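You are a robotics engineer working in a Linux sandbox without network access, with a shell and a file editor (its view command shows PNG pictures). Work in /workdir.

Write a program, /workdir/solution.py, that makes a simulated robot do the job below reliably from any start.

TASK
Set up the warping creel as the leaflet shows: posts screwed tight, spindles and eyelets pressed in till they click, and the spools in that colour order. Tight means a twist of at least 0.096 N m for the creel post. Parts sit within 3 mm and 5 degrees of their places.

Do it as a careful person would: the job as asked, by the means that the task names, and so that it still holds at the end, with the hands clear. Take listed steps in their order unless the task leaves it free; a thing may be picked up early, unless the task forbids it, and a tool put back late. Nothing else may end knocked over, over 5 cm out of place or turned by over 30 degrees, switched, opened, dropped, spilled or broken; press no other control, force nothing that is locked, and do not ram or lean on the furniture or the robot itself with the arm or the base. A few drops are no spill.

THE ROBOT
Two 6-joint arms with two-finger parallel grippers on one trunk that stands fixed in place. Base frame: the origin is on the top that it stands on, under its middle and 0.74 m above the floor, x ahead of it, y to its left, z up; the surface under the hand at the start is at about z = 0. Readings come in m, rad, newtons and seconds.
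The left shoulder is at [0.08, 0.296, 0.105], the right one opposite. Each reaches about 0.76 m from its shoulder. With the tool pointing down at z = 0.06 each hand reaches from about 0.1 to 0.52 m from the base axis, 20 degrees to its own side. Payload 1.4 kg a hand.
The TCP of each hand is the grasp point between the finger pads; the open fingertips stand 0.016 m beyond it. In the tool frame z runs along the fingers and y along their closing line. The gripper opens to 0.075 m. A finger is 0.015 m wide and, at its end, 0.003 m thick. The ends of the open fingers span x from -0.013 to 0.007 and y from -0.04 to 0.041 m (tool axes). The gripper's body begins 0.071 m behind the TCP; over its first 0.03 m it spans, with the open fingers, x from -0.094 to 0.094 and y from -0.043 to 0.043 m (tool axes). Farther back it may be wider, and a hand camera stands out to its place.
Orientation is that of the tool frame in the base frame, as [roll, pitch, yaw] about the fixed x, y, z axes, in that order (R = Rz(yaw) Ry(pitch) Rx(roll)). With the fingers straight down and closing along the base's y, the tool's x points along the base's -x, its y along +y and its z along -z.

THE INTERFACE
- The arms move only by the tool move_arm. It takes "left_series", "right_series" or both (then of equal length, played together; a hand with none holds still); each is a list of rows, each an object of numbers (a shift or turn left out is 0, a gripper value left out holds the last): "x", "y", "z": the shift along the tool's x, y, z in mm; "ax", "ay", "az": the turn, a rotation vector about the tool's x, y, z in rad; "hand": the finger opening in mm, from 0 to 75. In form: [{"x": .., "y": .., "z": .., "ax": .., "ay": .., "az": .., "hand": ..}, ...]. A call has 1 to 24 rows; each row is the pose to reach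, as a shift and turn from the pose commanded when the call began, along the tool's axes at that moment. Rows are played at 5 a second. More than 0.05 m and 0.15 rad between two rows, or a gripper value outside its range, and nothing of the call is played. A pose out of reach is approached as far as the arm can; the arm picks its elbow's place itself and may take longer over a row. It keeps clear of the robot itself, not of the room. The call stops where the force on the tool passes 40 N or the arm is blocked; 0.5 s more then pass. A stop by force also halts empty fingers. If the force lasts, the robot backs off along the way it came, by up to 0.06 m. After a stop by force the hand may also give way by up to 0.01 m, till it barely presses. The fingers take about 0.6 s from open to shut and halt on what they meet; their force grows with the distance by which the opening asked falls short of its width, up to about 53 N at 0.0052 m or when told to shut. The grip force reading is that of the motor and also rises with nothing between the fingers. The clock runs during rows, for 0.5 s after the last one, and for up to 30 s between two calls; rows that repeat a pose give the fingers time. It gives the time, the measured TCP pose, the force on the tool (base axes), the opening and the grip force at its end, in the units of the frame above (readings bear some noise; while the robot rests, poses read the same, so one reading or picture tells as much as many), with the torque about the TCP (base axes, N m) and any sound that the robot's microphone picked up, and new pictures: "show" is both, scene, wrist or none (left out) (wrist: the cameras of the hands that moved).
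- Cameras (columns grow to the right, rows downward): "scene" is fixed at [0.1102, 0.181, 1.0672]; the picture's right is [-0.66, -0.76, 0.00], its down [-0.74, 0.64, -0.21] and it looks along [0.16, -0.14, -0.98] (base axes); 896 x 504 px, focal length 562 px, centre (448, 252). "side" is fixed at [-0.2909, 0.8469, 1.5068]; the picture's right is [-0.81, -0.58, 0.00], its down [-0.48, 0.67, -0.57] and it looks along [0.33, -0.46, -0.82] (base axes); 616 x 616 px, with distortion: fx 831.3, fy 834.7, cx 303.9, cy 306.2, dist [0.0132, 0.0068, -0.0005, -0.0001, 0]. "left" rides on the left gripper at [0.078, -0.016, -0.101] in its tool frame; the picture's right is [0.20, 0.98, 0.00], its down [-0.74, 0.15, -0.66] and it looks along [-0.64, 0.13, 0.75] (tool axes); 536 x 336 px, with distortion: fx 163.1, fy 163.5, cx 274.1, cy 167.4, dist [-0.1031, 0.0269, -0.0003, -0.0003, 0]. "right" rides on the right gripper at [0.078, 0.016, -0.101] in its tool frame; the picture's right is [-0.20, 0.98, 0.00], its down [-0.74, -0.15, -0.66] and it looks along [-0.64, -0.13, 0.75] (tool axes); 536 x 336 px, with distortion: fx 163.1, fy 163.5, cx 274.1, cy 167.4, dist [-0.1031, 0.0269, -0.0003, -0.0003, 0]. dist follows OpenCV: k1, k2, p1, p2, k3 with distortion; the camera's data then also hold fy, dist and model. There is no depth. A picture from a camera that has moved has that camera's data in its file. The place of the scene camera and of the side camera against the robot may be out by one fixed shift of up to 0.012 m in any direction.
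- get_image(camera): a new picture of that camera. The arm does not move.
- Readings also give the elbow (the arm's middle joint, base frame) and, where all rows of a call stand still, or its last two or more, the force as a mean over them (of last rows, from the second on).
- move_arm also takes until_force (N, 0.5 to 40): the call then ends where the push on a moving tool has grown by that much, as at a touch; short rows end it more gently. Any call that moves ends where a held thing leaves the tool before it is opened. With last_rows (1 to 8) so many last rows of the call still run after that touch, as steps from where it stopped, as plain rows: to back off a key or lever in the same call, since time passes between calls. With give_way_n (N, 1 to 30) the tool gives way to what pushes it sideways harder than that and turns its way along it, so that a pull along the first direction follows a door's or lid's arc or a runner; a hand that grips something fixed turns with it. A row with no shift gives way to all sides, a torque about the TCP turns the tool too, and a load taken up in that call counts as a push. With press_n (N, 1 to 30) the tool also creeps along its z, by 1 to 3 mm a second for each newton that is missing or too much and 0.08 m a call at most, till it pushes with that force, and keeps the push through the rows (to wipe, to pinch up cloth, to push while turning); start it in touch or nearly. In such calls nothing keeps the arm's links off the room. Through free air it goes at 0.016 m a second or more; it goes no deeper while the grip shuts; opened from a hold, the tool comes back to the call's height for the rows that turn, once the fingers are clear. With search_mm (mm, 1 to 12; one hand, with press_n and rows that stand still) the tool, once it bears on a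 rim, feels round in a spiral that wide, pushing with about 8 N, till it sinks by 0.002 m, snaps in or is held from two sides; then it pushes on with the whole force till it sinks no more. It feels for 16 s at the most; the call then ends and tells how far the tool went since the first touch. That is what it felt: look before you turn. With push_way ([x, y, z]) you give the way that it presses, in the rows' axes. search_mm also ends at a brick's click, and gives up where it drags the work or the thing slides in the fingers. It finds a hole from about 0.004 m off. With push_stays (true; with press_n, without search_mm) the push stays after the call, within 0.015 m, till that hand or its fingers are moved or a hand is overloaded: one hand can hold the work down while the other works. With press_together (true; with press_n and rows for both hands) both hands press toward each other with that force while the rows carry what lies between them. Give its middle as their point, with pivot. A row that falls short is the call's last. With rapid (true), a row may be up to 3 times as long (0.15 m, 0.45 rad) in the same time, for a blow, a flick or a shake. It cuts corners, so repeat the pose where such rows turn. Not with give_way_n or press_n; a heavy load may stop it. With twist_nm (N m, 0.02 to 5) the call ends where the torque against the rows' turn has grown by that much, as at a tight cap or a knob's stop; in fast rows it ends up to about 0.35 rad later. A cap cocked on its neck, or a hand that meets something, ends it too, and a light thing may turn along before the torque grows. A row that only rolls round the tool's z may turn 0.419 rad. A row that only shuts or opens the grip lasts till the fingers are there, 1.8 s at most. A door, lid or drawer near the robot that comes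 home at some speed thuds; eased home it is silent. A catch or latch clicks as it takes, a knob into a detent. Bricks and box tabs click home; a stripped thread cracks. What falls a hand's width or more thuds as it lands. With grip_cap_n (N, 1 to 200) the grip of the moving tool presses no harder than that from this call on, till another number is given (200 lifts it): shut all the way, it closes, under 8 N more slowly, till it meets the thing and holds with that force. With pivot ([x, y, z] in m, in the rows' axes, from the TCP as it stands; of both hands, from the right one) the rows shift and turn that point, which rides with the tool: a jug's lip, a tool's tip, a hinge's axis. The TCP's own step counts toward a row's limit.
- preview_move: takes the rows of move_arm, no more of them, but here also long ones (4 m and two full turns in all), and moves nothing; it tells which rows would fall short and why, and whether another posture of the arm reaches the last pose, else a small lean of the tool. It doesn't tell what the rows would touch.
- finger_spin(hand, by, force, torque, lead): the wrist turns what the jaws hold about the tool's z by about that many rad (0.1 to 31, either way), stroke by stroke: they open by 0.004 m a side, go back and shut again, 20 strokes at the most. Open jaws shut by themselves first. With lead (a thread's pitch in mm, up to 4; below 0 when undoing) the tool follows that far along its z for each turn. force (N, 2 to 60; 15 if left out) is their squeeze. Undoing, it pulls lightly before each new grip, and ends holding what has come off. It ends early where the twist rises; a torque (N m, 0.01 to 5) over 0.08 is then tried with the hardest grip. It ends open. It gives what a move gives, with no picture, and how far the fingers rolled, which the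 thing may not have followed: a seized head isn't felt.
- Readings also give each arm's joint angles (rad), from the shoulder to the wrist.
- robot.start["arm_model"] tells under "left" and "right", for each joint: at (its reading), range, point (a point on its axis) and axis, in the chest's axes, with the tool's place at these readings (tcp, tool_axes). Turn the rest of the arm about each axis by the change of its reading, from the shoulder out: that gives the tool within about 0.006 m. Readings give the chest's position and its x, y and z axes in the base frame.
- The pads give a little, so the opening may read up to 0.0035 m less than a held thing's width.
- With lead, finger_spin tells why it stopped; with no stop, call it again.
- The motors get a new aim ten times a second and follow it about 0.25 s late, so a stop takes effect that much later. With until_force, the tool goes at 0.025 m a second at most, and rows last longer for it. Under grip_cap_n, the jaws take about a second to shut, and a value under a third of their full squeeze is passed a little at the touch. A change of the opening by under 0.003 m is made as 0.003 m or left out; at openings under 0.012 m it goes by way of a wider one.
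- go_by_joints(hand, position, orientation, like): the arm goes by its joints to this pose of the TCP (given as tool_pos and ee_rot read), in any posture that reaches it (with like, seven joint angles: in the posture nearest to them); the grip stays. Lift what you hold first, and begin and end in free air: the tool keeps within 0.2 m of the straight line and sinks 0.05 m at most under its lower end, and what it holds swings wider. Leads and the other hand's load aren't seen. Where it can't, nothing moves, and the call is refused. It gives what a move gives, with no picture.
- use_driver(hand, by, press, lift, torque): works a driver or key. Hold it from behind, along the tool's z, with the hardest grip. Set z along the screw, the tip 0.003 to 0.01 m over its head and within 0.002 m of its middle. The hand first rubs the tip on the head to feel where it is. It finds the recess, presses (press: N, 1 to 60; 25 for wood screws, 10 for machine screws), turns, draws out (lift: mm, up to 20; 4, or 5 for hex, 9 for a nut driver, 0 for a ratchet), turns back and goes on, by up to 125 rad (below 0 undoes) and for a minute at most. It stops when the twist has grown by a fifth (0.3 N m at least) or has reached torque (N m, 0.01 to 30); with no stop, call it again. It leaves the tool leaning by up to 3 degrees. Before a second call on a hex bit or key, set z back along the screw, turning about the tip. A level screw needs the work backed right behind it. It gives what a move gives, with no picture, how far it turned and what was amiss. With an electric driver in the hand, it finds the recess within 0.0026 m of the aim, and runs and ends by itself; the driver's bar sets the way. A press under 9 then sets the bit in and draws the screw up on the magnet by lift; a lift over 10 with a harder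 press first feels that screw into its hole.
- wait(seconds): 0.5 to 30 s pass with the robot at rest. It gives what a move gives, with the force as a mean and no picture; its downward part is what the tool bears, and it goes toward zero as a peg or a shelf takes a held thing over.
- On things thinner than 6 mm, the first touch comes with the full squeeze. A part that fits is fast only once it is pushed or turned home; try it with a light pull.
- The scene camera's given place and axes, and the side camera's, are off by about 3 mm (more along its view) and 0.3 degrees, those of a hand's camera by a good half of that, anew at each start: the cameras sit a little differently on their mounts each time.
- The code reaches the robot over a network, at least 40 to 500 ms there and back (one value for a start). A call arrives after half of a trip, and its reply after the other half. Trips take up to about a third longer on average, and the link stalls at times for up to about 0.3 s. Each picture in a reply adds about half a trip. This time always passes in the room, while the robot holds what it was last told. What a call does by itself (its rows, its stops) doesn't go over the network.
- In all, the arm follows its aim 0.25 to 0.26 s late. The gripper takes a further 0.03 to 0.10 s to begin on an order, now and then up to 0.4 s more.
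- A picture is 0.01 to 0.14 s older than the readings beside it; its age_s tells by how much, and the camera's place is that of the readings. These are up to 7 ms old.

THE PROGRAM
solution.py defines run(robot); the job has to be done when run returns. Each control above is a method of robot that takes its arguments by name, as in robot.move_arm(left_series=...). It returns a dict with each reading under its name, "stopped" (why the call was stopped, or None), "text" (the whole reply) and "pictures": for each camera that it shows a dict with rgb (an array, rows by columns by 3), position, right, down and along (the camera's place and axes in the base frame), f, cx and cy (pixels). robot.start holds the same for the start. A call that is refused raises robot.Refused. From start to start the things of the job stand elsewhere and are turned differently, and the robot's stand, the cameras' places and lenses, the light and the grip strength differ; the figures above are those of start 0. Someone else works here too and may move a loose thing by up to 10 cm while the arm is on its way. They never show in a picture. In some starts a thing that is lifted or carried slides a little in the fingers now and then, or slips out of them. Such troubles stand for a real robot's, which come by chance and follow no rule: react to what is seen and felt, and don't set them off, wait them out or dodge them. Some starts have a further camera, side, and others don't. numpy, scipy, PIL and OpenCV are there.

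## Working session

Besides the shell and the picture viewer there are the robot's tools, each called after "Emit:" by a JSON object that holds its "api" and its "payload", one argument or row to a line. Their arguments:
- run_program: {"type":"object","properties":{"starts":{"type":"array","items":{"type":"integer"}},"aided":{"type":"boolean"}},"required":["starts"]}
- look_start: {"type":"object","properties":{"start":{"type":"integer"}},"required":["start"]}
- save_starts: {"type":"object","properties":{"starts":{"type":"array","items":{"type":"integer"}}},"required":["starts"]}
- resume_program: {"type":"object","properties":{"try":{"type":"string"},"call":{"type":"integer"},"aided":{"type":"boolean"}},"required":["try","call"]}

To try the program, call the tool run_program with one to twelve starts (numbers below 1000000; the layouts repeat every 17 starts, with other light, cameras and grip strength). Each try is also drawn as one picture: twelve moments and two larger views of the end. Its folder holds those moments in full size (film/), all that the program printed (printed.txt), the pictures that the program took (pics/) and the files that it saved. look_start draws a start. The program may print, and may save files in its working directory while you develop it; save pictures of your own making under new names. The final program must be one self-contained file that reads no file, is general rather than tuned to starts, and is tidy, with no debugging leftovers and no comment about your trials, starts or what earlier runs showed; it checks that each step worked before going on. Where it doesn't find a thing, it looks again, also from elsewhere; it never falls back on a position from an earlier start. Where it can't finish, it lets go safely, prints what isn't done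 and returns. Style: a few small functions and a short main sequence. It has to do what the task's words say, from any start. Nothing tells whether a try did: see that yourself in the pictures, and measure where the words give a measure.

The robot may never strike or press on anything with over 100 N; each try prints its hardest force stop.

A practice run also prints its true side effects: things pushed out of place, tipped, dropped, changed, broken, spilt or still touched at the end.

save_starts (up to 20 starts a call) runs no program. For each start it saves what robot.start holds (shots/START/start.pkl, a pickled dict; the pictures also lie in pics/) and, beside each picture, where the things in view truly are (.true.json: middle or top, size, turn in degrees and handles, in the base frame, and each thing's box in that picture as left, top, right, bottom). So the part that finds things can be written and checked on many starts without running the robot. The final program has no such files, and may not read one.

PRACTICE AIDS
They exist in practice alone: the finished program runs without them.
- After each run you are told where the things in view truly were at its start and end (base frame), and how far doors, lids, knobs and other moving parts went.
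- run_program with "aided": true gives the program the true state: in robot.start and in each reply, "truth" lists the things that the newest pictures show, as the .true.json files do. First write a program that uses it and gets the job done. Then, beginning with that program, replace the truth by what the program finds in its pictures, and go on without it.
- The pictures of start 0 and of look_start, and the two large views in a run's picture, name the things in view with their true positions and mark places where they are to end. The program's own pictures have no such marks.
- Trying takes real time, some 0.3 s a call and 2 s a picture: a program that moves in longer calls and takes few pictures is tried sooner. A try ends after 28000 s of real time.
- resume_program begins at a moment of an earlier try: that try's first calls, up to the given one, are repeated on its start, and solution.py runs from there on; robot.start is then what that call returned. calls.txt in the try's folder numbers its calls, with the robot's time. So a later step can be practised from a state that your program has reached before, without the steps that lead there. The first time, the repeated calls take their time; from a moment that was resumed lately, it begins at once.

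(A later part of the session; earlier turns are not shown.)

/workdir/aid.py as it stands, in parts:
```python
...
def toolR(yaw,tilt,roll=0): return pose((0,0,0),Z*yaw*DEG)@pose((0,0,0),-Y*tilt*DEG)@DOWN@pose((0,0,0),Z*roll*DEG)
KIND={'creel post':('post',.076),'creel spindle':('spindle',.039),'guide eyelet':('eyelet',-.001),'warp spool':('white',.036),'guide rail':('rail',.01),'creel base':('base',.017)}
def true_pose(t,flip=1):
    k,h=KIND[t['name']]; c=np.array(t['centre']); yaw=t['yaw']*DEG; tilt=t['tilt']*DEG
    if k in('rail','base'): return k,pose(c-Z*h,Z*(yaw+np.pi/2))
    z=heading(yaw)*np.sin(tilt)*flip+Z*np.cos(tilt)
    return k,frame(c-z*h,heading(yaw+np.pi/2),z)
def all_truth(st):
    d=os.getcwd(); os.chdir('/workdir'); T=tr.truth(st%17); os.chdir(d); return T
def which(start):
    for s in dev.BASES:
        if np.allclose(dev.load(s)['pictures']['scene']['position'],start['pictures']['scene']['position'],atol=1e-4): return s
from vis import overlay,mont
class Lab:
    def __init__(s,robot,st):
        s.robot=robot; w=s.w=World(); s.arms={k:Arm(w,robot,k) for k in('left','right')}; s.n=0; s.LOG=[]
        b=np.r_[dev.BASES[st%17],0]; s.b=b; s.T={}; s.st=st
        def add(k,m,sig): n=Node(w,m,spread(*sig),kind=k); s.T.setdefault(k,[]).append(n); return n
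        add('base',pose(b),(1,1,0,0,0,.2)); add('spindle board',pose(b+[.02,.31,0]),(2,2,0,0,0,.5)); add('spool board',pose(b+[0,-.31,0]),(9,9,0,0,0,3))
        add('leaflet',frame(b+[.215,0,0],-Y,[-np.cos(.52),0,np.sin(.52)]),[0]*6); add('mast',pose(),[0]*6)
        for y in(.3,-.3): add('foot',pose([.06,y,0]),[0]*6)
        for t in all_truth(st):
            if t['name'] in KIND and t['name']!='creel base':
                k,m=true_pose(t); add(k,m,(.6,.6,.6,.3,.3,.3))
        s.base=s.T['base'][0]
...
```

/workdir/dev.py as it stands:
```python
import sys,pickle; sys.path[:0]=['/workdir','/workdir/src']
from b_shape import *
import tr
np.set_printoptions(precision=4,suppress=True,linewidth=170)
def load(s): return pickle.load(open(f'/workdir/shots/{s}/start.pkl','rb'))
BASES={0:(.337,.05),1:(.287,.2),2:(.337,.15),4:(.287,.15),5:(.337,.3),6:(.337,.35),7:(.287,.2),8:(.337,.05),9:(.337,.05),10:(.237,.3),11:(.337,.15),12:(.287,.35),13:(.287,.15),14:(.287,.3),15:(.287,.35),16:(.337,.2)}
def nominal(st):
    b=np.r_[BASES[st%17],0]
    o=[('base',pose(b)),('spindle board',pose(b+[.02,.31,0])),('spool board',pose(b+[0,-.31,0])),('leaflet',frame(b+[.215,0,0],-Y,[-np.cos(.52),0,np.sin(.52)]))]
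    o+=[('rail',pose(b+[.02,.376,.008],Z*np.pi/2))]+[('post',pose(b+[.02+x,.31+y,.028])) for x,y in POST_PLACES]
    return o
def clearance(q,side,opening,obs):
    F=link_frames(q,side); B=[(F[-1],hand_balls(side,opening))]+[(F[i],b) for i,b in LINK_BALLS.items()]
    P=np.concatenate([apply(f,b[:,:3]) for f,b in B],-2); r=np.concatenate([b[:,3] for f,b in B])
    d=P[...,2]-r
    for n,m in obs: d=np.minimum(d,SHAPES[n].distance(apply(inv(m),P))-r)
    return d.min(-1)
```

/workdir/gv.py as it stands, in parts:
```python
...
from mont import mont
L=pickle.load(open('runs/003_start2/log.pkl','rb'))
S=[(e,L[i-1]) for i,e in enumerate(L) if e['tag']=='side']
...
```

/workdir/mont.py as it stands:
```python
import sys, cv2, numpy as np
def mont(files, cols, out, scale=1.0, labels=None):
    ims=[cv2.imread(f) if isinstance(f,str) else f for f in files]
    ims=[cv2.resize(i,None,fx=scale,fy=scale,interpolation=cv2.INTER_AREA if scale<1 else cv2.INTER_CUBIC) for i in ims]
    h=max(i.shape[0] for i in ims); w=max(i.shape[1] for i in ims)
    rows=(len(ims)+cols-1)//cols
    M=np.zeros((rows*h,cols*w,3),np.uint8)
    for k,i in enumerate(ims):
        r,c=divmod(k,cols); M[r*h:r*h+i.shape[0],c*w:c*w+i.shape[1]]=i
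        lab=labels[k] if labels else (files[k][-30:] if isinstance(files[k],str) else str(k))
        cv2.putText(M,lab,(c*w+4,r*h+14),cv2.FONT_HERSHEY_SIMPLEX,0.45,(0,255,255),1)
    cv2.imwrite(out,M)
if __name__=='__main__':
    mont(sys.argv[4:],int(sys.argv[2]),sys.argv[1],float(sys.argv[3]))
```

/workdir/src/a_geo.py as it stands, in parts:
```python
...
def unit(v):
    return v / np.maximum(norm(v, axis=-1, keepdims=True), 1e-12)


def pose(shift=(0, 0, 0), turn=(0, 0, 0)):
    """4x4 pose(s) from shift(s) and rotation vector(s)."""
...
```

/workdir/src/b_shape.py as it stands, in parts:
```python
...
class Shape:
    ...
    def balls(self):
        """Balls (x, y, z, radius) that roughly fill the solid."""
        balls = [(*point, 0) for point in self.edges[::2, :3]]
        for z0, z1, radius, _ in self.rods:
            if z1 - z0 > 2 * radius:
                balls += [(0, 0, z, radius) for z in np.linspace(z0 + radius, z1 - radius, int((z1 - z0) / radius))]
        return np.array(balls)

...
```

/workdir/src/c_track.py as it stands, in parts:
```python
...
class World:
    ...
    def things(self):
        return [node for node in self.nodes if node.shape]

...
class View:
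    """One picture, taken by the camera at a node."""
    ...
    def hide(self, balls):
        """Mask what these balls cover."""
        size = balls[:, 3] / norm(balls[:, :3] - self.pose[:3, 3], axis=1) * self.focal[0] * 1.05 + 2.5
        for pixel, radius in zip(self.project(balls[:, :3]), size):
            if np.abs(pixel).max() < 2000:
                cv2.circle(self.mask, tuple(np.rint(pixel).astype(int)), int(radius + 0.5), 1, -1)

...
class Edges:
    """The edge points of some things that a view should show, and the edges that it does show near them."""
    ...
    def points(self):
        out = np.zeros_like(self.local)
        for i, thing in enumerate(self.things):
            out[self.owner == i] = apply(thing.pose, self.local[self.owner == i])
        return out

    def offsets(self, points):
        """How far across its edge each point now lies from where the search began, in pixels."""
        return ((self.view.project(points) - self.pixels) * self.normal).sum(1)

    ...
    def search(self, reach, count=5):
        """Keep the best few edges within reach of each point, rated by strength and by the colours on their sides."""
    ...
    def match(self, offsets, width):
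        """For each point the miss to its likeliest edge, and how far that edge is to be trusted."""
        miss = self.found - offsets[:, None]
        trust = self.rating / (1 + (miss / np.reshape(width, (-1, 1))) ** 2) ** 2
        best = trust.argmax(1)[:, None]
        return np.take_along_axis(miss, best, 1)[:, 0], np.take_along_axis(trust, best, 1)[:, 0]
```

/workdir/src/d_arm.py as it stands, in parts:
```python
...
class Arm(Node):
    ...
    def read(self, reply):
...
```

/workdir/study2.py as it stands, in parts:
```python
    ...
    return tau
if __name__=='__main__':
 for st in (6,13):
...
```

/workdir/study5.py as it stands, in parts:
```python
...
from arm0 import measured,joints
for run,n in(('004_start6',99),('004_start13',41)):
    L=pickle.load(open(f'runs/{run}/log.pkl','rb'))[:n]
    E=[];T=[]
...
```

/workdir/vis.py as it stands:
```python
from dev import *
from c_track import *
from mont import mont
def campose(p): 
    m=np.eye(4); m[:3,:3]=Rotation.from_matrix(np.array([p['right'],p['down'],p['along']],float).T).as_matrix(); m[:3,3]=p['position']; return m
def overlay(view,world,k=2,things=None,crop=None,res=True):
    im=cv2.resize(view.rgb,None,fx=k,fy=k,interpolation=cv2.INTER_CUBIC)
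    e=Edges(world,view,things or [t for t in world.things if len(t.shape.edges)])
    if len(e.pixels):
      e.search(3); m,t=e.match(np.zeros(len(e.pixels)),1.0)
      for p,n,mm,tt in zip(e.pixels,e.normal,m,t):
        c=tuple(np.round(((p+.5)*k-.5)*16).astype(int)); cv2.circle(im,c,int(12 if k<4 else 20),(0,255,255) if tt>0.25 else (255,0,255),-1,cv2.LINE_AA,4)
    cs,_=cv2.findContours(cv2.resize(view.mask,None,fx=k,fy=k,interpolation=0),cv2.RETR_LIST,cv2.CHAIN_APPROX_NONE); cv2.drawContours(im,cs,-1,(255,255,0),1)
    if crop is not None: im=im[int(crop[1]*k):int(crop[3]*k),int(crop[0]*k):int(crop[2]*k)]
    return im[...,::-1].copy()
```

Emit:
{"api": "run_program", "payload": {
  "starts": [13],
  "aided": true
}}

```text
start 13: the program ran to its end; ended at 188 s after 57 calls; force stops 0; side effects: none; picture: runs/006_start13/film.png
truly, at the start (base frame, m): warp spool middle [0.362, -0.205, 0.044], turned -90.0 degrees; warp spool middle [0.279, -0.129, 0.044], turned 2.0 degrees; warp spool middle [0.359, -0.079, 0.044], turned 109.0 degrees; warp spool middle [0.267, -0.205, 0.044], turned -90.0 degrees; guide rail middle [0.307, 0.526, 0.018], turned 0.0 degrees; creel spindle middle [0.415, 0.451, 0.019], turned -50.0 degrees; creel spindle middle [0.373, 0.324, 0.011], turned -108.0 degrees; creel spindle middle [0.268, 0.33, 0.011], turned -104.0 degrees; creel spindle middle [0.262, 0.46, 0.067], turned -90.0 degrees; creel post middle [0.352, 0.39, 0.104], turned -90.0 degrees; creel post middle [0.352, 0.46, 0.104], turned -90.0 degrees; guide eyelet middle [0.184, -0.038, 0.009], turned -132.0 degrees; guide eyelet middle [0.247, -0.241, 0.017], turned 49.0 degrees; guide eyelet middle [0.208, -0.015, 0.009], turned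 -16.0 degrees; guide eyelet middle [0.339, -0.253, 0.017], turned 88.0 degrees; spindle board middle [0.307, 0.46, 0.014], turned -90.0 degrees
truly, at the end (base frame, m): warp spool middle [0.362, -0.205, 0.044], turned -90.0 degrees; warp spool middle [0.279, -0.129, 0.044], turned 2.0 degrees; warp spool middle [0.359, -0.079, 0.044], turned 109.0 degrees; warp spool middle [0.267, -0.205, 0.044], turned -90.0 degrees; guide rail middle [0.307, 0.526, 0.018], turned 0.0 degrees; creel spindle middle [0.415, 0.451, 0.019], turned -50.0 degrees; creel spindle middle [0.373, 0.324, 0.011], turned -108.0 degrees; creel spindle middle [0.268, 0.33, 0.011], turned -104.0 degrees; creel spindle middle [0.262, 0.46, 0.067], turned -90.0 degrees; creel post middle [0.288, 0.292, 0.113], turned -90.0 degrees; creel post middle [0.352, 0.46, 0.104], turned -90.0 degrees; guide eyelet middle [0.184, -0.038, 0.009], turned -132.0 degrees; guide eyelet middle [0.247, -0.241, 0.017], turned 49.0 degrees; guide eyelet middle [0.208, -0.015, 0.009], turned -16.0 degrees; guide eyelet middle [0.339, -0.253, 0.017], turned 88.0 degrees; towel middle [0.411, -0.412, 0.02], its own corners [[0.465, -0.498, 0.001], [0.46, -0.4, 0.001], [0.372, -0.345, 0.001], [0.344, -0.416, 0.001]], 17% lying open
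 1)
  look 11  [-0.13 -0.4   0.19  0.08 -0.04 -0.05] trust 0.52
  rel [ 0.3  -0.76 13.22 -0.    0.17 90.05] ([0.286, 0.29, 0.125], 0.0, 1)
down t 52.8 tcp [282.73 290.7  166.26] F [ 3.66 -0.82  2.76] T [-0.06, 0.1, 0.05] open 18.7 grip 28.6 []
  rel [-0.01 -0.01  6.63  0.07  0.26 90.07]
down t 54.3 tcp [283.29 290.75 162.44] F [4.11 0.02 2.22] T [-0.05, 0.06, -0.03] open 18.7 grip 28.7 []
  rel [ 0.59  0.26  2.81  0.13  0.17 90.08]
down t 55.8 tcp [283.04 291.62 161.07] F [5.38 0.37 5.28] T [-0.05, 0.24, -0.01] open 18.7 grip 28.5 []
  rel [ 1.33  1.79  1.48  0.01 -0.43 90.07]
  look 12  [-0.05  0.49 -0.13 -0.09 -0.01 -0.  ] trust 0.53
([0.287, 0.292, 0.113], 0.0, 0)
open t 58.1 tcp [283.07 292.08 161.1 ] F [3.59 0.74 3.19] T [0.0, 0.05, 0.0] open 39.8 grip 0.2 []
  look 13  [ 0.04  0.12 -0.02  0.    0.01  0.04] trust 0.53
([0.287, 0.292, 0.113], 0.0, 0)
ok [  0   5  10  15  20  25  30  35  40  45  50  55  60  65  70  75  80  85  90  95 100 105 110 115 120 235 240 245 250 255 260 265 270 275 280 285 290 295 300 305 310 315
 320 325 330 335 340 345 350 355] [0.16 0.16 0.16 0.16 0.16 0.16 0.16 0.16 0.15 0.15 0.15 0.15 0.15 0.15 0.14 0.14 0.14 0.14 0.13 0.13 0.13 0.12 0.12 0.11 0.11 0.11 0.11 0.12 0.12 0.13 0.13 0.13 0.14
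 0.14 0.14 0.15 0.15 0.15 0.15 0.15 0.15 0.15 0.16 0.16 0.16 0.16 0.16 0.16 0.16 0.16]
  look 14  [-0.58 -0.13  0.31  0.07 -0.07 -0.03] trust 0.52
spin t 123.0 tcp [284.1  287.46 146.65] F [1.6 2.2 1.4] T [-0.2, -0.13, -0.08] open 19.1 grip 15.5 ['fingers rolled: 1.798', 'strokes: 5', 'stopped: the arm has no room for the strokes']
  look 15  [-0.3  -0.61  0.37 -0.1  -0.15  0.04] trust 0.54
([0.288, 0.292, 0.113], -100.0, 0)
spin t 182.3 tcp [276.55 280.18 150.76] F [0.29 0.14 1.65] T [0.01, 0.08, 0.01] open 0.0 grip 0.1 ['fingers rolled: 0.017', 'strokes: 1', 'stopped: the grip shut on nothing']
  look 16  [-0.23  0.03  0.15 -0.04 -0.03  0.04] trust 0.55
([0.288, 0.292, 0.113], -90.0, 0)
spin t 185.1 tcp [276.29 280.02 150.51] F [ 0.51 -0.04  1.9 ] T [0.01, 0.04, -0.01] open 0.0 grip 0.0 ['fingers rolled: 0.0', 'strokes: 0', 'stopped: the jaws are shut, and hold nothing']
  look 17  [-0.03 -0.03 -0.01 -0.02  0.02 -0.01] trust 0.55
([0.288, 0.292, 0.113], -90.0, 0)
spin t 187.7 tcp [276.22 280.02 150.42] F [ 0.38 -0.05  1.64] T [0.03, 0.07, 0.01] open 0.0 grip 0.1 ['fingers rolled: 0.0', 'strokes: 0', 'stopped: the jaws are shut, and hold nothing']
  look 18  [-0.01  0.01  0.02  0.    0.   -0.01] trust 0.56
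([0.288, 0.292, 0.113], -90.0, 0)
```

```bash
cd /workdir; head -24 runs/006_start13/printed.txt; cd runs/006_start13; python3 ../../mont.py ../../v/a.png 2 0.7 o06.png o08.png o11.png o13.png o14.png o15.png; tail -22 calls.txt
```

```text
  look 1  [ 1.7  -3.22 -0.05  1.18  1.22  0.47] trust 0.57
  look 2  [-1.78  1.67 -0.88 -0.25  0.17 -0.01] trust 0.53
  look 3  [-1.43  0.38  0.96  0.46 -0.12 -0.17] trust 0.54
  look 4  [-1.78  0.25 -0.17  0.08 -0.08  0.1 ] trust 0.50
[20.54  1.25 -4.22 -0.15 -0.31 -0.17] [[-0.34  0.06  0.4   4.25  0.09 -0.08]
 [ 0.    0.03  0.07  0.94  1.48  1.01]
 [ 0.16  0.04 -0.03  0.06  0.09  0.04]]
[21  7  5  6] [20  9  8  8]
0 26 35 0.0502274354643534 0.08594439005357768 0.04416884704455358 0.05862430039104294
  look 5  [ 0.27  0.28  0.57  0.24 -0.06  0.09] trust 0.51
  look 6  [ 0.26  0.1  -0.32 -0.09 -0.13 -0.05] trust 0.46
at t 28.5 tcp [351.8  393.85 153.38] F [3.2 0.7 0.4] T [-0.05, -0.02, -0.08] open 49.9 grip 0.0 []
shut t 31.6 tcp [351.83 393.98 153.65] F [ 0.69 -0.12 -0.65] T [-0.03, 0.02, 0.01] open 18.7 grip 29.3 []
  look 7  [-0.12 -0.42  0.63  0.11 -0.02  0.02] trust 0.47
lift t 33.8 tcp [350.14 393.93 171.86] F [-3.6 -0.5 -2.5] T [-0.02, -0.06, -0.04] open 18.7 grip 29.6 []
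  look 8  [-0.08 -0.29  0.18 -0.03  0.02 -0.04] trust 0.49
[ 0.73 -1.54  0.58  0.36  0.69 -0.44]
  look 9  [-0.39 -0.27 -0.14  0.1  -0.01 -0.03] trust 0.50
  look 10  [ 0.17  0.28  0.55 -0.06  0.16 -0.05] trust 0.51
  rel [-1.77 -0.7  12.96  0.36  0.49 90.08] ([0.285, 0.29, 0.124], 0.0, 1)
  look 11  [-0.13 -0.4   0.19  0.08 -0.04 -0.05] trust 0.52
  rel [ 0.3  -0.76 13.22 -0.    0.17 90.05] ([0.286, 0.29, 0.125], 0.0, 1)
down t 52.8 tcp [282.73 290.7  166.26] F [ 3.66 -0.82  2.76] T [-0.06, 0.1, 0.05] open 18.7 grip 28.6 []
  rel [-0.01 -0.01  6.63  0.07  0.26 90.07]
36 50.6 s move_arm
37 50.8 s get_image
38 52.8 s move_arm
39 54.3 s move_arm
40 55.8 s move_arm
41 56.0 s get_image
42 58.1 s move_arm
43 58.2 s get_image
44 59.7 s move_arm
45 60.8 s move_arm
46 61.9 s move_arm
47 63.0 s move_arm
48 64.0 s move_arm
49 64.2 s get_image
50 123.0 s finger_spin
51 123.2 s get_image
52 182.3 s finger_spin
53 182.5 s get_image
54 185.1 s finger_spin
55 185.2 s get_image
56 187.7 s finger_spin
57 187.9 s get_image
```

View /workdir/v/a.png

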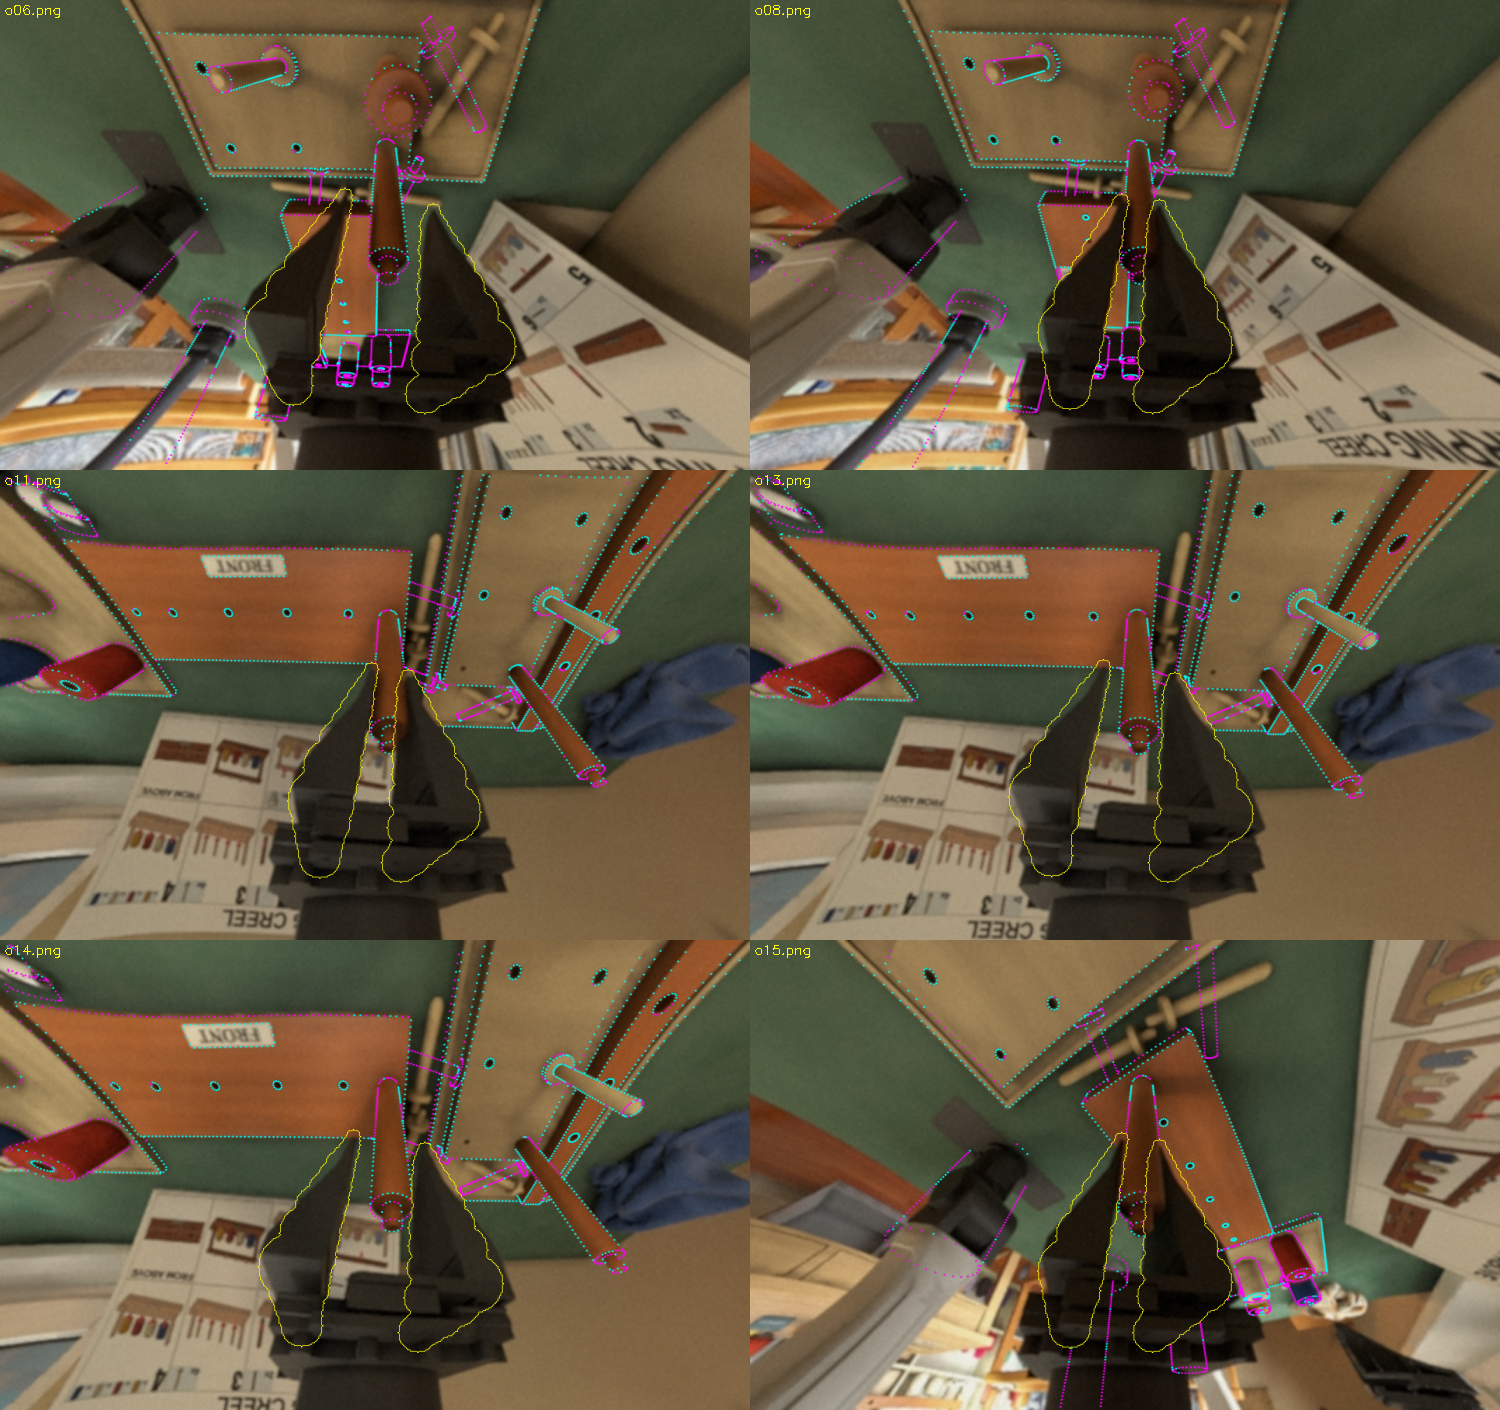

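```bash
cd /workdir
sed -i 's/z=heading(yaw)\*np.sin(tilt)\*flip/z=heading(yaw-np.pi\/2)*np.sin(tilt)*flip/; s/frame(c-z\*h,heading(yaw+np.pi\/2),z)/frame(c-z*h,heading(yaw),z)/' aid.py
cat > dims.py <<'E'
from aid import *
from collections import defaultdict
def trust(w,v,th,reach=3):
    E=Edges(w,v,th)
    if not len(E.pixels): return 0,0
    E.search(reach); m,t=E.match(np.zeros(len(E.pixels)),1.); return (t*E.share).sum(),E.share.sum()
def replay(st,run,n):
    L=pickle.load(open(f'runs/{run}/log.pkl','rb'))[:n]
    class R: start=dev.load(st)
    lab=Lab(R,st); w=lab.w; a=lab.arms['left']; V=[]
    for i,e in enumerate(L):
        a.read(e['r'])
        if 'left' not in e['r']['pictures']: continue
        v=View(e['r']['pictures']['left'],a.camera); v.hide(np.c_[a.balls(a.q)])
        w.cov=w.fit(v,[t for t in w.things if t.kind in('base','spindle board','spool board','rail','post')],(10,6,3,1.5,1,.7) if len(V)<3 else (3,1.5,.7)); V.append(v)
    T=[t for t in all_truth(st) if t['name'] in KIND and t['name']!='creel base']; nodes=w.things[7:]
    for t,n in zip(T,nodes):
        if n.kind in('spindle','eyelet') and t['tilt']>10:
            sc=[]
            for f in(1,-1): n.local=true_pose(t,f)[1]; sc.append(sum(trust(w,v,[n])[0] for v in V[2::2]))
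            n.local=true_pose(t,1 if sc[0]>sc[1] else -1)[1]
        if n.kind=='white':
            sc={}
            for c in('blue','white','red','yellow'): n.shape=SHAPES[c]; sc[c]=sum(trust(w,v,[n])[0] for v in V[2::2])
            n.kind=max(sc,key=sc.get); n.shape=SHAPES[n.kind]
    return w,V[2:]
def report(G):
    for k in sorted(G,key=str):
        A=np.array(G[k]); W=A[:,3]
        if W.sum()<15: continue
        H=(A[:,:2]*W[:,None]).T@A[:,:2]+np.eye(2)*.5; d=np.linalg.solve(H,(A[:,:2]*W[:,None]).T@A[:,2])
        print(k,'d',d,'sd',.5*np.sqrt(np.diag(inv(H))),'n %d trust %.2f'%(len(A),A[:,4].mean()))
def collect(G,w,v,th):
    E=Edges(w,v,th)
    if not len(E.pixels): return
    E.search(4); m,t=E.match(np.zeros(len(E.pixels)),1.5); P=E.points()
    sl=np.stack([E.offsets(P+1e-4*ax) for ax in(X,Y,Z)],1)*10
    for l,o,s,mm,tt,mk in zip(E.local,E.owner,sl,m,t,E.mark):
        n=th[o]; s=s@n.pose[:3,:3]; l=l*1000
        if norm(s)<.6: continue
        kind='spool' if n.kind in('blue','white','red','yellow') else n.kind
        if n.shape.rods:
            r=np.hypot(*l[:2]); zs=np.array(n.shape.rods)[:,:2]*1000
            key=(kind,'r %.1f'%r,'z %.1f'%l[2] if abs(zs-l[2]).min()<1e-6 else 'side'); u=[s[:2]@l[:2]/r,s[2]]
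        elif mk==COLOUR['hole']:
            c=np.array([(0,y) for y in ROW+POST_ROW]+list(SPINDLE_PLACES+EYELET_PLACES))*1000; c=c[np.argmin(norm(c-l[:2],axis=1))]
            key=(kind,'hole r %.1f'%norm(l[:2]-c)); u=[s[:2]@unit(l[:2]-c),s[2]]
        else:
            e=n.shape.edges[np.argmin(norm(n.shape.edges[:,:3]*1000-l,axis=1))]; ax=[i for i in range(3) if abs(e[3+i])<.5]
            key=(kind,*['%s %.0f'%('xyz'[i],l[i]) for i in ax]); u=s[ax]
        G[key].append([*u,mm,tt,tt])
if __name__=='__main__':
    G=defaultdict(list); S=[]
    for st,run,n in((6,'004_start6',99),(13,'004_start13',41),(2,'003_start2',99)):
        w,V=replay(st,run,n); S.append((w,V))
        for v in V: collect(G,w,v,[t for t in w.things if t.shape.colour!=COLOUR['unknown']])
    report(G)
    import types
    for w,V in S:
        for n in w.nodes:
            if isinstance(n,Arm): n.robot=None
    pickle.dump(S,open('v/replay.pkl','wb'))
E
time python3 dims.py
```

```text
Traceback (most recent call last):
  File "/workdir/dims.py", line 55, in <module>
    w,V=replay(st,run,n); S.append((w,V))
        ~~~~~~^^^^^^^^^^
  File "/workdir/dims.py", line 12, in replay
    a.read(e['r'])
    ~~~~~~^^^^^^^^
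  File "/workdir/src/d_arm.py", line 46, in read
    q = inverse(self.reading(reply), self.side)
                ~~~~~~~~~~~~^^^^^^^
  File "/workdir/src/d_arm.py", line 43, in reading
    return pose(reply[self.side + '_tool_pos'], Rotation.from_euler('xyz', reply[self.side + '_ee_rot']).as_rotvec())
                ~~~~~^^^^^^^^^^^^^^^^^^^^^^^^^
KeyError: 'left_tool_pos'

real	0m23.309s
user	0m36.914s
sys	0m0.515s
```

```bash
cd /workdir; sed -i "s/^        a.read(e\['r'\])/        if 'left_tool_pos' in e['r']: a.read(e['r'])/" dims.py; export OMP_NUM_THREADS=1 OPENBLAS_NUM_THREADS=1; time python3 dims.py
```

```text
('base', 'hole r 3.7') d [-0.3  -0.52] sd [0.02 0.04] n 1064 trust 0.77
('base', 'hole r 4.3') d [-0.28 -0.51] sd [0.01 0.03] n 2622 trust 0.84
('base', 'x -36', 'z 34') d [-0.52  0.77] sd [0.03 0.06] n 981 trust 0.73
('base', 'x -54', 'z 34') d [-0.84  0.66] sd [0.03 0.06] n 949 trust 0.60
('base', 'x -60', 'y -160') d [0.24 0.04] sd [0.13 0.1 ] n 138 trust 0.61
('base', 'x -60', 'y 160') d [ 0.19 -0.47] sd [0.07 0.1 ] n 136 trust 0.47
('base', 'x -60', 'z 0') d [ 0.8  -0.03] sd [0.05 0.1 ] n 1494 trust 0.37
('base', 'x -60', 'z 34') d [ 0.13 -0.4 ] sd [0.01 0.04] n 3322 trust 0.52
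('base', 'x 60', 'y -160') d [-0.03 -0.13] sd [0.21 0.21] n 49 trust 0.69
('base', 'x 60', 'y 160') d [-0.1   0.03] sd [0.29 0.17] n 77 trust 0.56
('base', 'x 60', 'z 0') d [-0.45  0.15] sd [0.27 0.67] n 38 trust 0.62
('base', 'x 60', 'z 34') d [ 0.2 -0.2] sd [0.03 0.04] n 2655 trust 0.72
('base', 'y -160', 'z 0') d [0.44 0.19] sd [0.15 0.68] n 168 trust 0.63
('base', 'y -160', 'z 34') d [-0.14 -0.65] sd [0.03 0.07] n 924 trust 0.69
('base', 'y -40', 'z 34') d [0.01 0.79] sd [0.06 0.13] n 158 trust 0.74
('base', 'y 160', 'z 0') d [-0.38  0.67] sd [0.18 0.55] n 325 trust 0.31
('base', 'y 160', 'z 34') d [ 0.17 -0.29] sd [0.02 0.05] n 1026 trust 0.62
('base', 'y 40', 'z 34') d [0.26 0.92] sd [0.06 0.1 ] n 200 trust 0.73
('eyelet', 'r 6.0', 'side') d [0.04 0.  ] sd [0.05 0.71] n 566 trust 0.26
('eyelet', 'r 6.0', 'z -14.0') d [0.07 0.08] sd [0.05 0.04] n 1040 trust 0.27
('eyelet', 'r 6.0', 'z 0.0') d [0.1  0.18] sd [0.13 0.12] n 483 trust 0.19
('eyelet', 'r 9.5', 'side') d [-0.04  0.  ] sd [0.05 0.71] n 453 trust 0.25
('eyelet', 'r 9.5', 'z 0.0') d [-0.12  0.28] sd [0.06 0.05] n 915 trust 0.23
('eyelet', 'r 9.5', 'z 12.0') d [-0.33  0.16] sd [0.08 0.07] n 623 trust 0.28
('post', 'r 10.0', 'side') d [-0.16 -0.08] sd [0.01 0.71] n 3118 trust 0.59
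('post', 'r 10.0', 'z 0.0') d [-0.43 -0.31] sd [0.09 0.12] n 505 trust 0.80
('post', 'r 10.0', 'z 152.0') d [-0.34 -0.3 ] sd [0.07 0.05] n 583 trust 0.21
('post', 'r 4.5', 'side') d [-0.02  0.  ] sd [0.05 0.71] n 120 trust 0.36
('post', 'r 4.5', 'z 152.0') d [ 0.07 -0.22] sd [0.15 0.08] n 204 trust 0.31
('post', 'r 4.5', 'z 162.0') d [-0.24 -0.12] sd [0.1  0.06] n 299 trust 0.23
('rail', 'hole r 6.3') d [-0.48 -0.47] sd [0.03 0.04] n 638 trust 0.73
('rail', 'x -15', 'y 156') d [0.   0.07] sd [0.55 0.21] n 40 trust 0.76
('rail', 'x -15', 'z 0') d [ 0.02 -0.05] sd [0.19 0.18] n 259 trust 0.92
('rail', 'x -15', 'z 20') d [-0.4   0.31] sd [0.14 0.13] n 637 trust 0.60
('rail', 'x 15', 'z 20') d [ 0.39 -0.21] sd [0.15 0.13] n 496 trust 0.75
('rail', 'y 156', 'z 20') d [0.02 0.4 ] sd [0.2  0.46] n 94 trust 0.52
('spindle board', 'hole r 4.6') d [-0.35  0.14] sd [0.02 0.04] n 825 trust 0.81
('spindle board', 'x -140', 'y -92') d [ 0.26 -0.14] sd [0.1  0.16] n 72 trust 0.57
('spindle board', 'x -140', 'z 28') d [0.1  0.55] sd [0.08 0.22] n 403 trust 0.35
('spindle board', 'x -165', 'z 12') d [-0.2  -0.22] sd [0.09 0.19] n 669 trust 0.75
('spindle board', 'x 165', 'z 12') d [0.02 0.05] sd [0.13 0.13] n 288 trust 0.80
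('spindle board', 'x 70', 'y -92') d [-0.08 -0.04] sd [0.34 0.34] n 48 trust 0.59
('spindle board', 'x 70', 'z 28') d [ 0.21 -0.09] sd [0.17 0.19] n 166 trust 0.56
('spindle board', 'y -110', 'z 0') d [-0.16  0.55] sd [0.09 0.13] n 801 trust 0.49
('spindle board', 'y -110', 'z 12') d [-0.02 -0.13] sd [0.03 0.05] n 1390 trust 0.72
('spindle board', 'y -92', 'z 28') d [ 0.08 -0.1 ] sd [0.03 0.06] n 978 trust 0.63
('spindle board', 'y -92', 'z 8') d [-0.05  0.58] sd [0.08 0.11] n 699 trust 0.54
('spindle board', 'y 110', 'z 12') d [-0.63  0.42] sd [0.32 0.24] n 262 trust 0.80
('spindle board', 'y 22', 'z 28') d [-0.87  0.99] sd [0.16 0.14] n 375 trust 0.63
('spindle', 'r 14.0', 'side') d [0.05 0.  ] sd [0.06 0.71] n 333 trust 0.35
('spindle', 'r 14.0', 'z 0.0') d [ 0.   -0.26] sd [0.04 0.04] n 1380 trust 0.33
('spindle', 'r 14.0', 'z 5.0') d [-0.17  0.12] sd [0.04 0.04] n 1455 trust 0.32
('spindle', 'r 4.0', 'side') d [-0.07  0.  ] sd [0.04 0.71] n 575 trust 0.34
('spindle', 'r 4.0', 'z -16.0') d [-0.25  0.05] sd [0.07 0.06] n 598 trust 0.25
('spindle', 'r 4.0', 'z 0.0') d [ 0.09 -0.32] sd [0.13 0.14] n 251 trust 0.37
('spindle', 'r 6.0', 'side') d [ 0.   -0.09] sd [0.01 0.71] n 4747 trust 0.40
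('spindle', 'r 6.0', 'z 5.0') d [-0.18  0.21] sd [0.11 0.1 ] n 519 trust 0.28
('spindle', 'r 6.0', 'z 91.0') d [-0.13  0.21] sd [0.05 0.04] n 1125 trust 0.30
('spool board', 'hole r 6.6') d [-0.1   0.07] sd [0.03 0.04] n 479 trust 0.84
('spool board', 'x -125', 'z 26') d [-0.14  1.06] sd [0.04 0.11] n 478 trust 0.46
('spool board', 'x -125', 'z 8') d [ 0.09 -0.06] sd [0.23 0.67] n 89 trust 0.67
('spool board', 'x -140', 'y 110') d [-0.17  0.34] sd [0.09 0.24] n 48 trust 0.62
('spool board', 'x -140', 'z 0') d [-0.   -0.09] sd [0.16 0.68] n 82 trust 0.53
('spool board', 'x -140', 'z 12') d [-0.13  0.2 ] sd [0.03 0.08] n 612 trust 0.71
('spool board', 'x -85', 'y 90') d [-0.26  0.14] sd [0.17 0.14] n 46 trust 0.48
('spool board', 'x -85', 'z 26') d [-0.16  0.11] sd [0.07 0.11] n 313 trust 0.43
('spool board', 'x -85', 'z 8') d [-0.36  0.52] sd [0.21 0.36] n 68 trust 0.56
('spool board', 'x 140', 'y 110') d [ 0.2  -0.15] sd [0.29 0.21] n 42 trust 0.57
('spool board', 'x 140', 'z 12') d [0.24 0.18] sd [0.15 0.19] n 381 trust 0.69
('spool board', 'y -110', 'z 12') d [0.25 0.26] sd [0.51 0.28] n 127 trust 0.60
('spool board', 'y 110', 'z 0') d [0.14 0.39] sd [0.05 0.08] n 888 trust 0.70
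('spool board', 'y 110', 'z 12') d [ 0.05 -0.28] sd [0.03 0.06] n 1283 trust 0.64
('spool board', 'y 90', 'z 26') d [-0.15 -0.28] sd [0.07 0.19] n 102 trust 0.50
('spool board', 'y 90', 'z 8') d [-0.03  0.22] sd [0.19 0.23] n 57 trust 0.51
('spool', 'r 21.0', 'z 0.0') d [0.63 1.2 ] sd [0.12 0.16] n 625 trust 0.27
('spool', 'r 21.0', 'z 72.0') d [ 0.17 -0.11] sd [0.03 0.04] n 1852 trust 0.27
('spool', 'r 23.0', 'side') d [-0.07 -0.07] sd [0.02 0.71] n 2017 trust 0.49
('spool', 'r 7.0', 'z 72.0') d [0.13 0.36] sd [0.02 0.03] n 1385 trust 0.67
real	0m23.823s
user	0m22.875s
sys	0m0.927s
```

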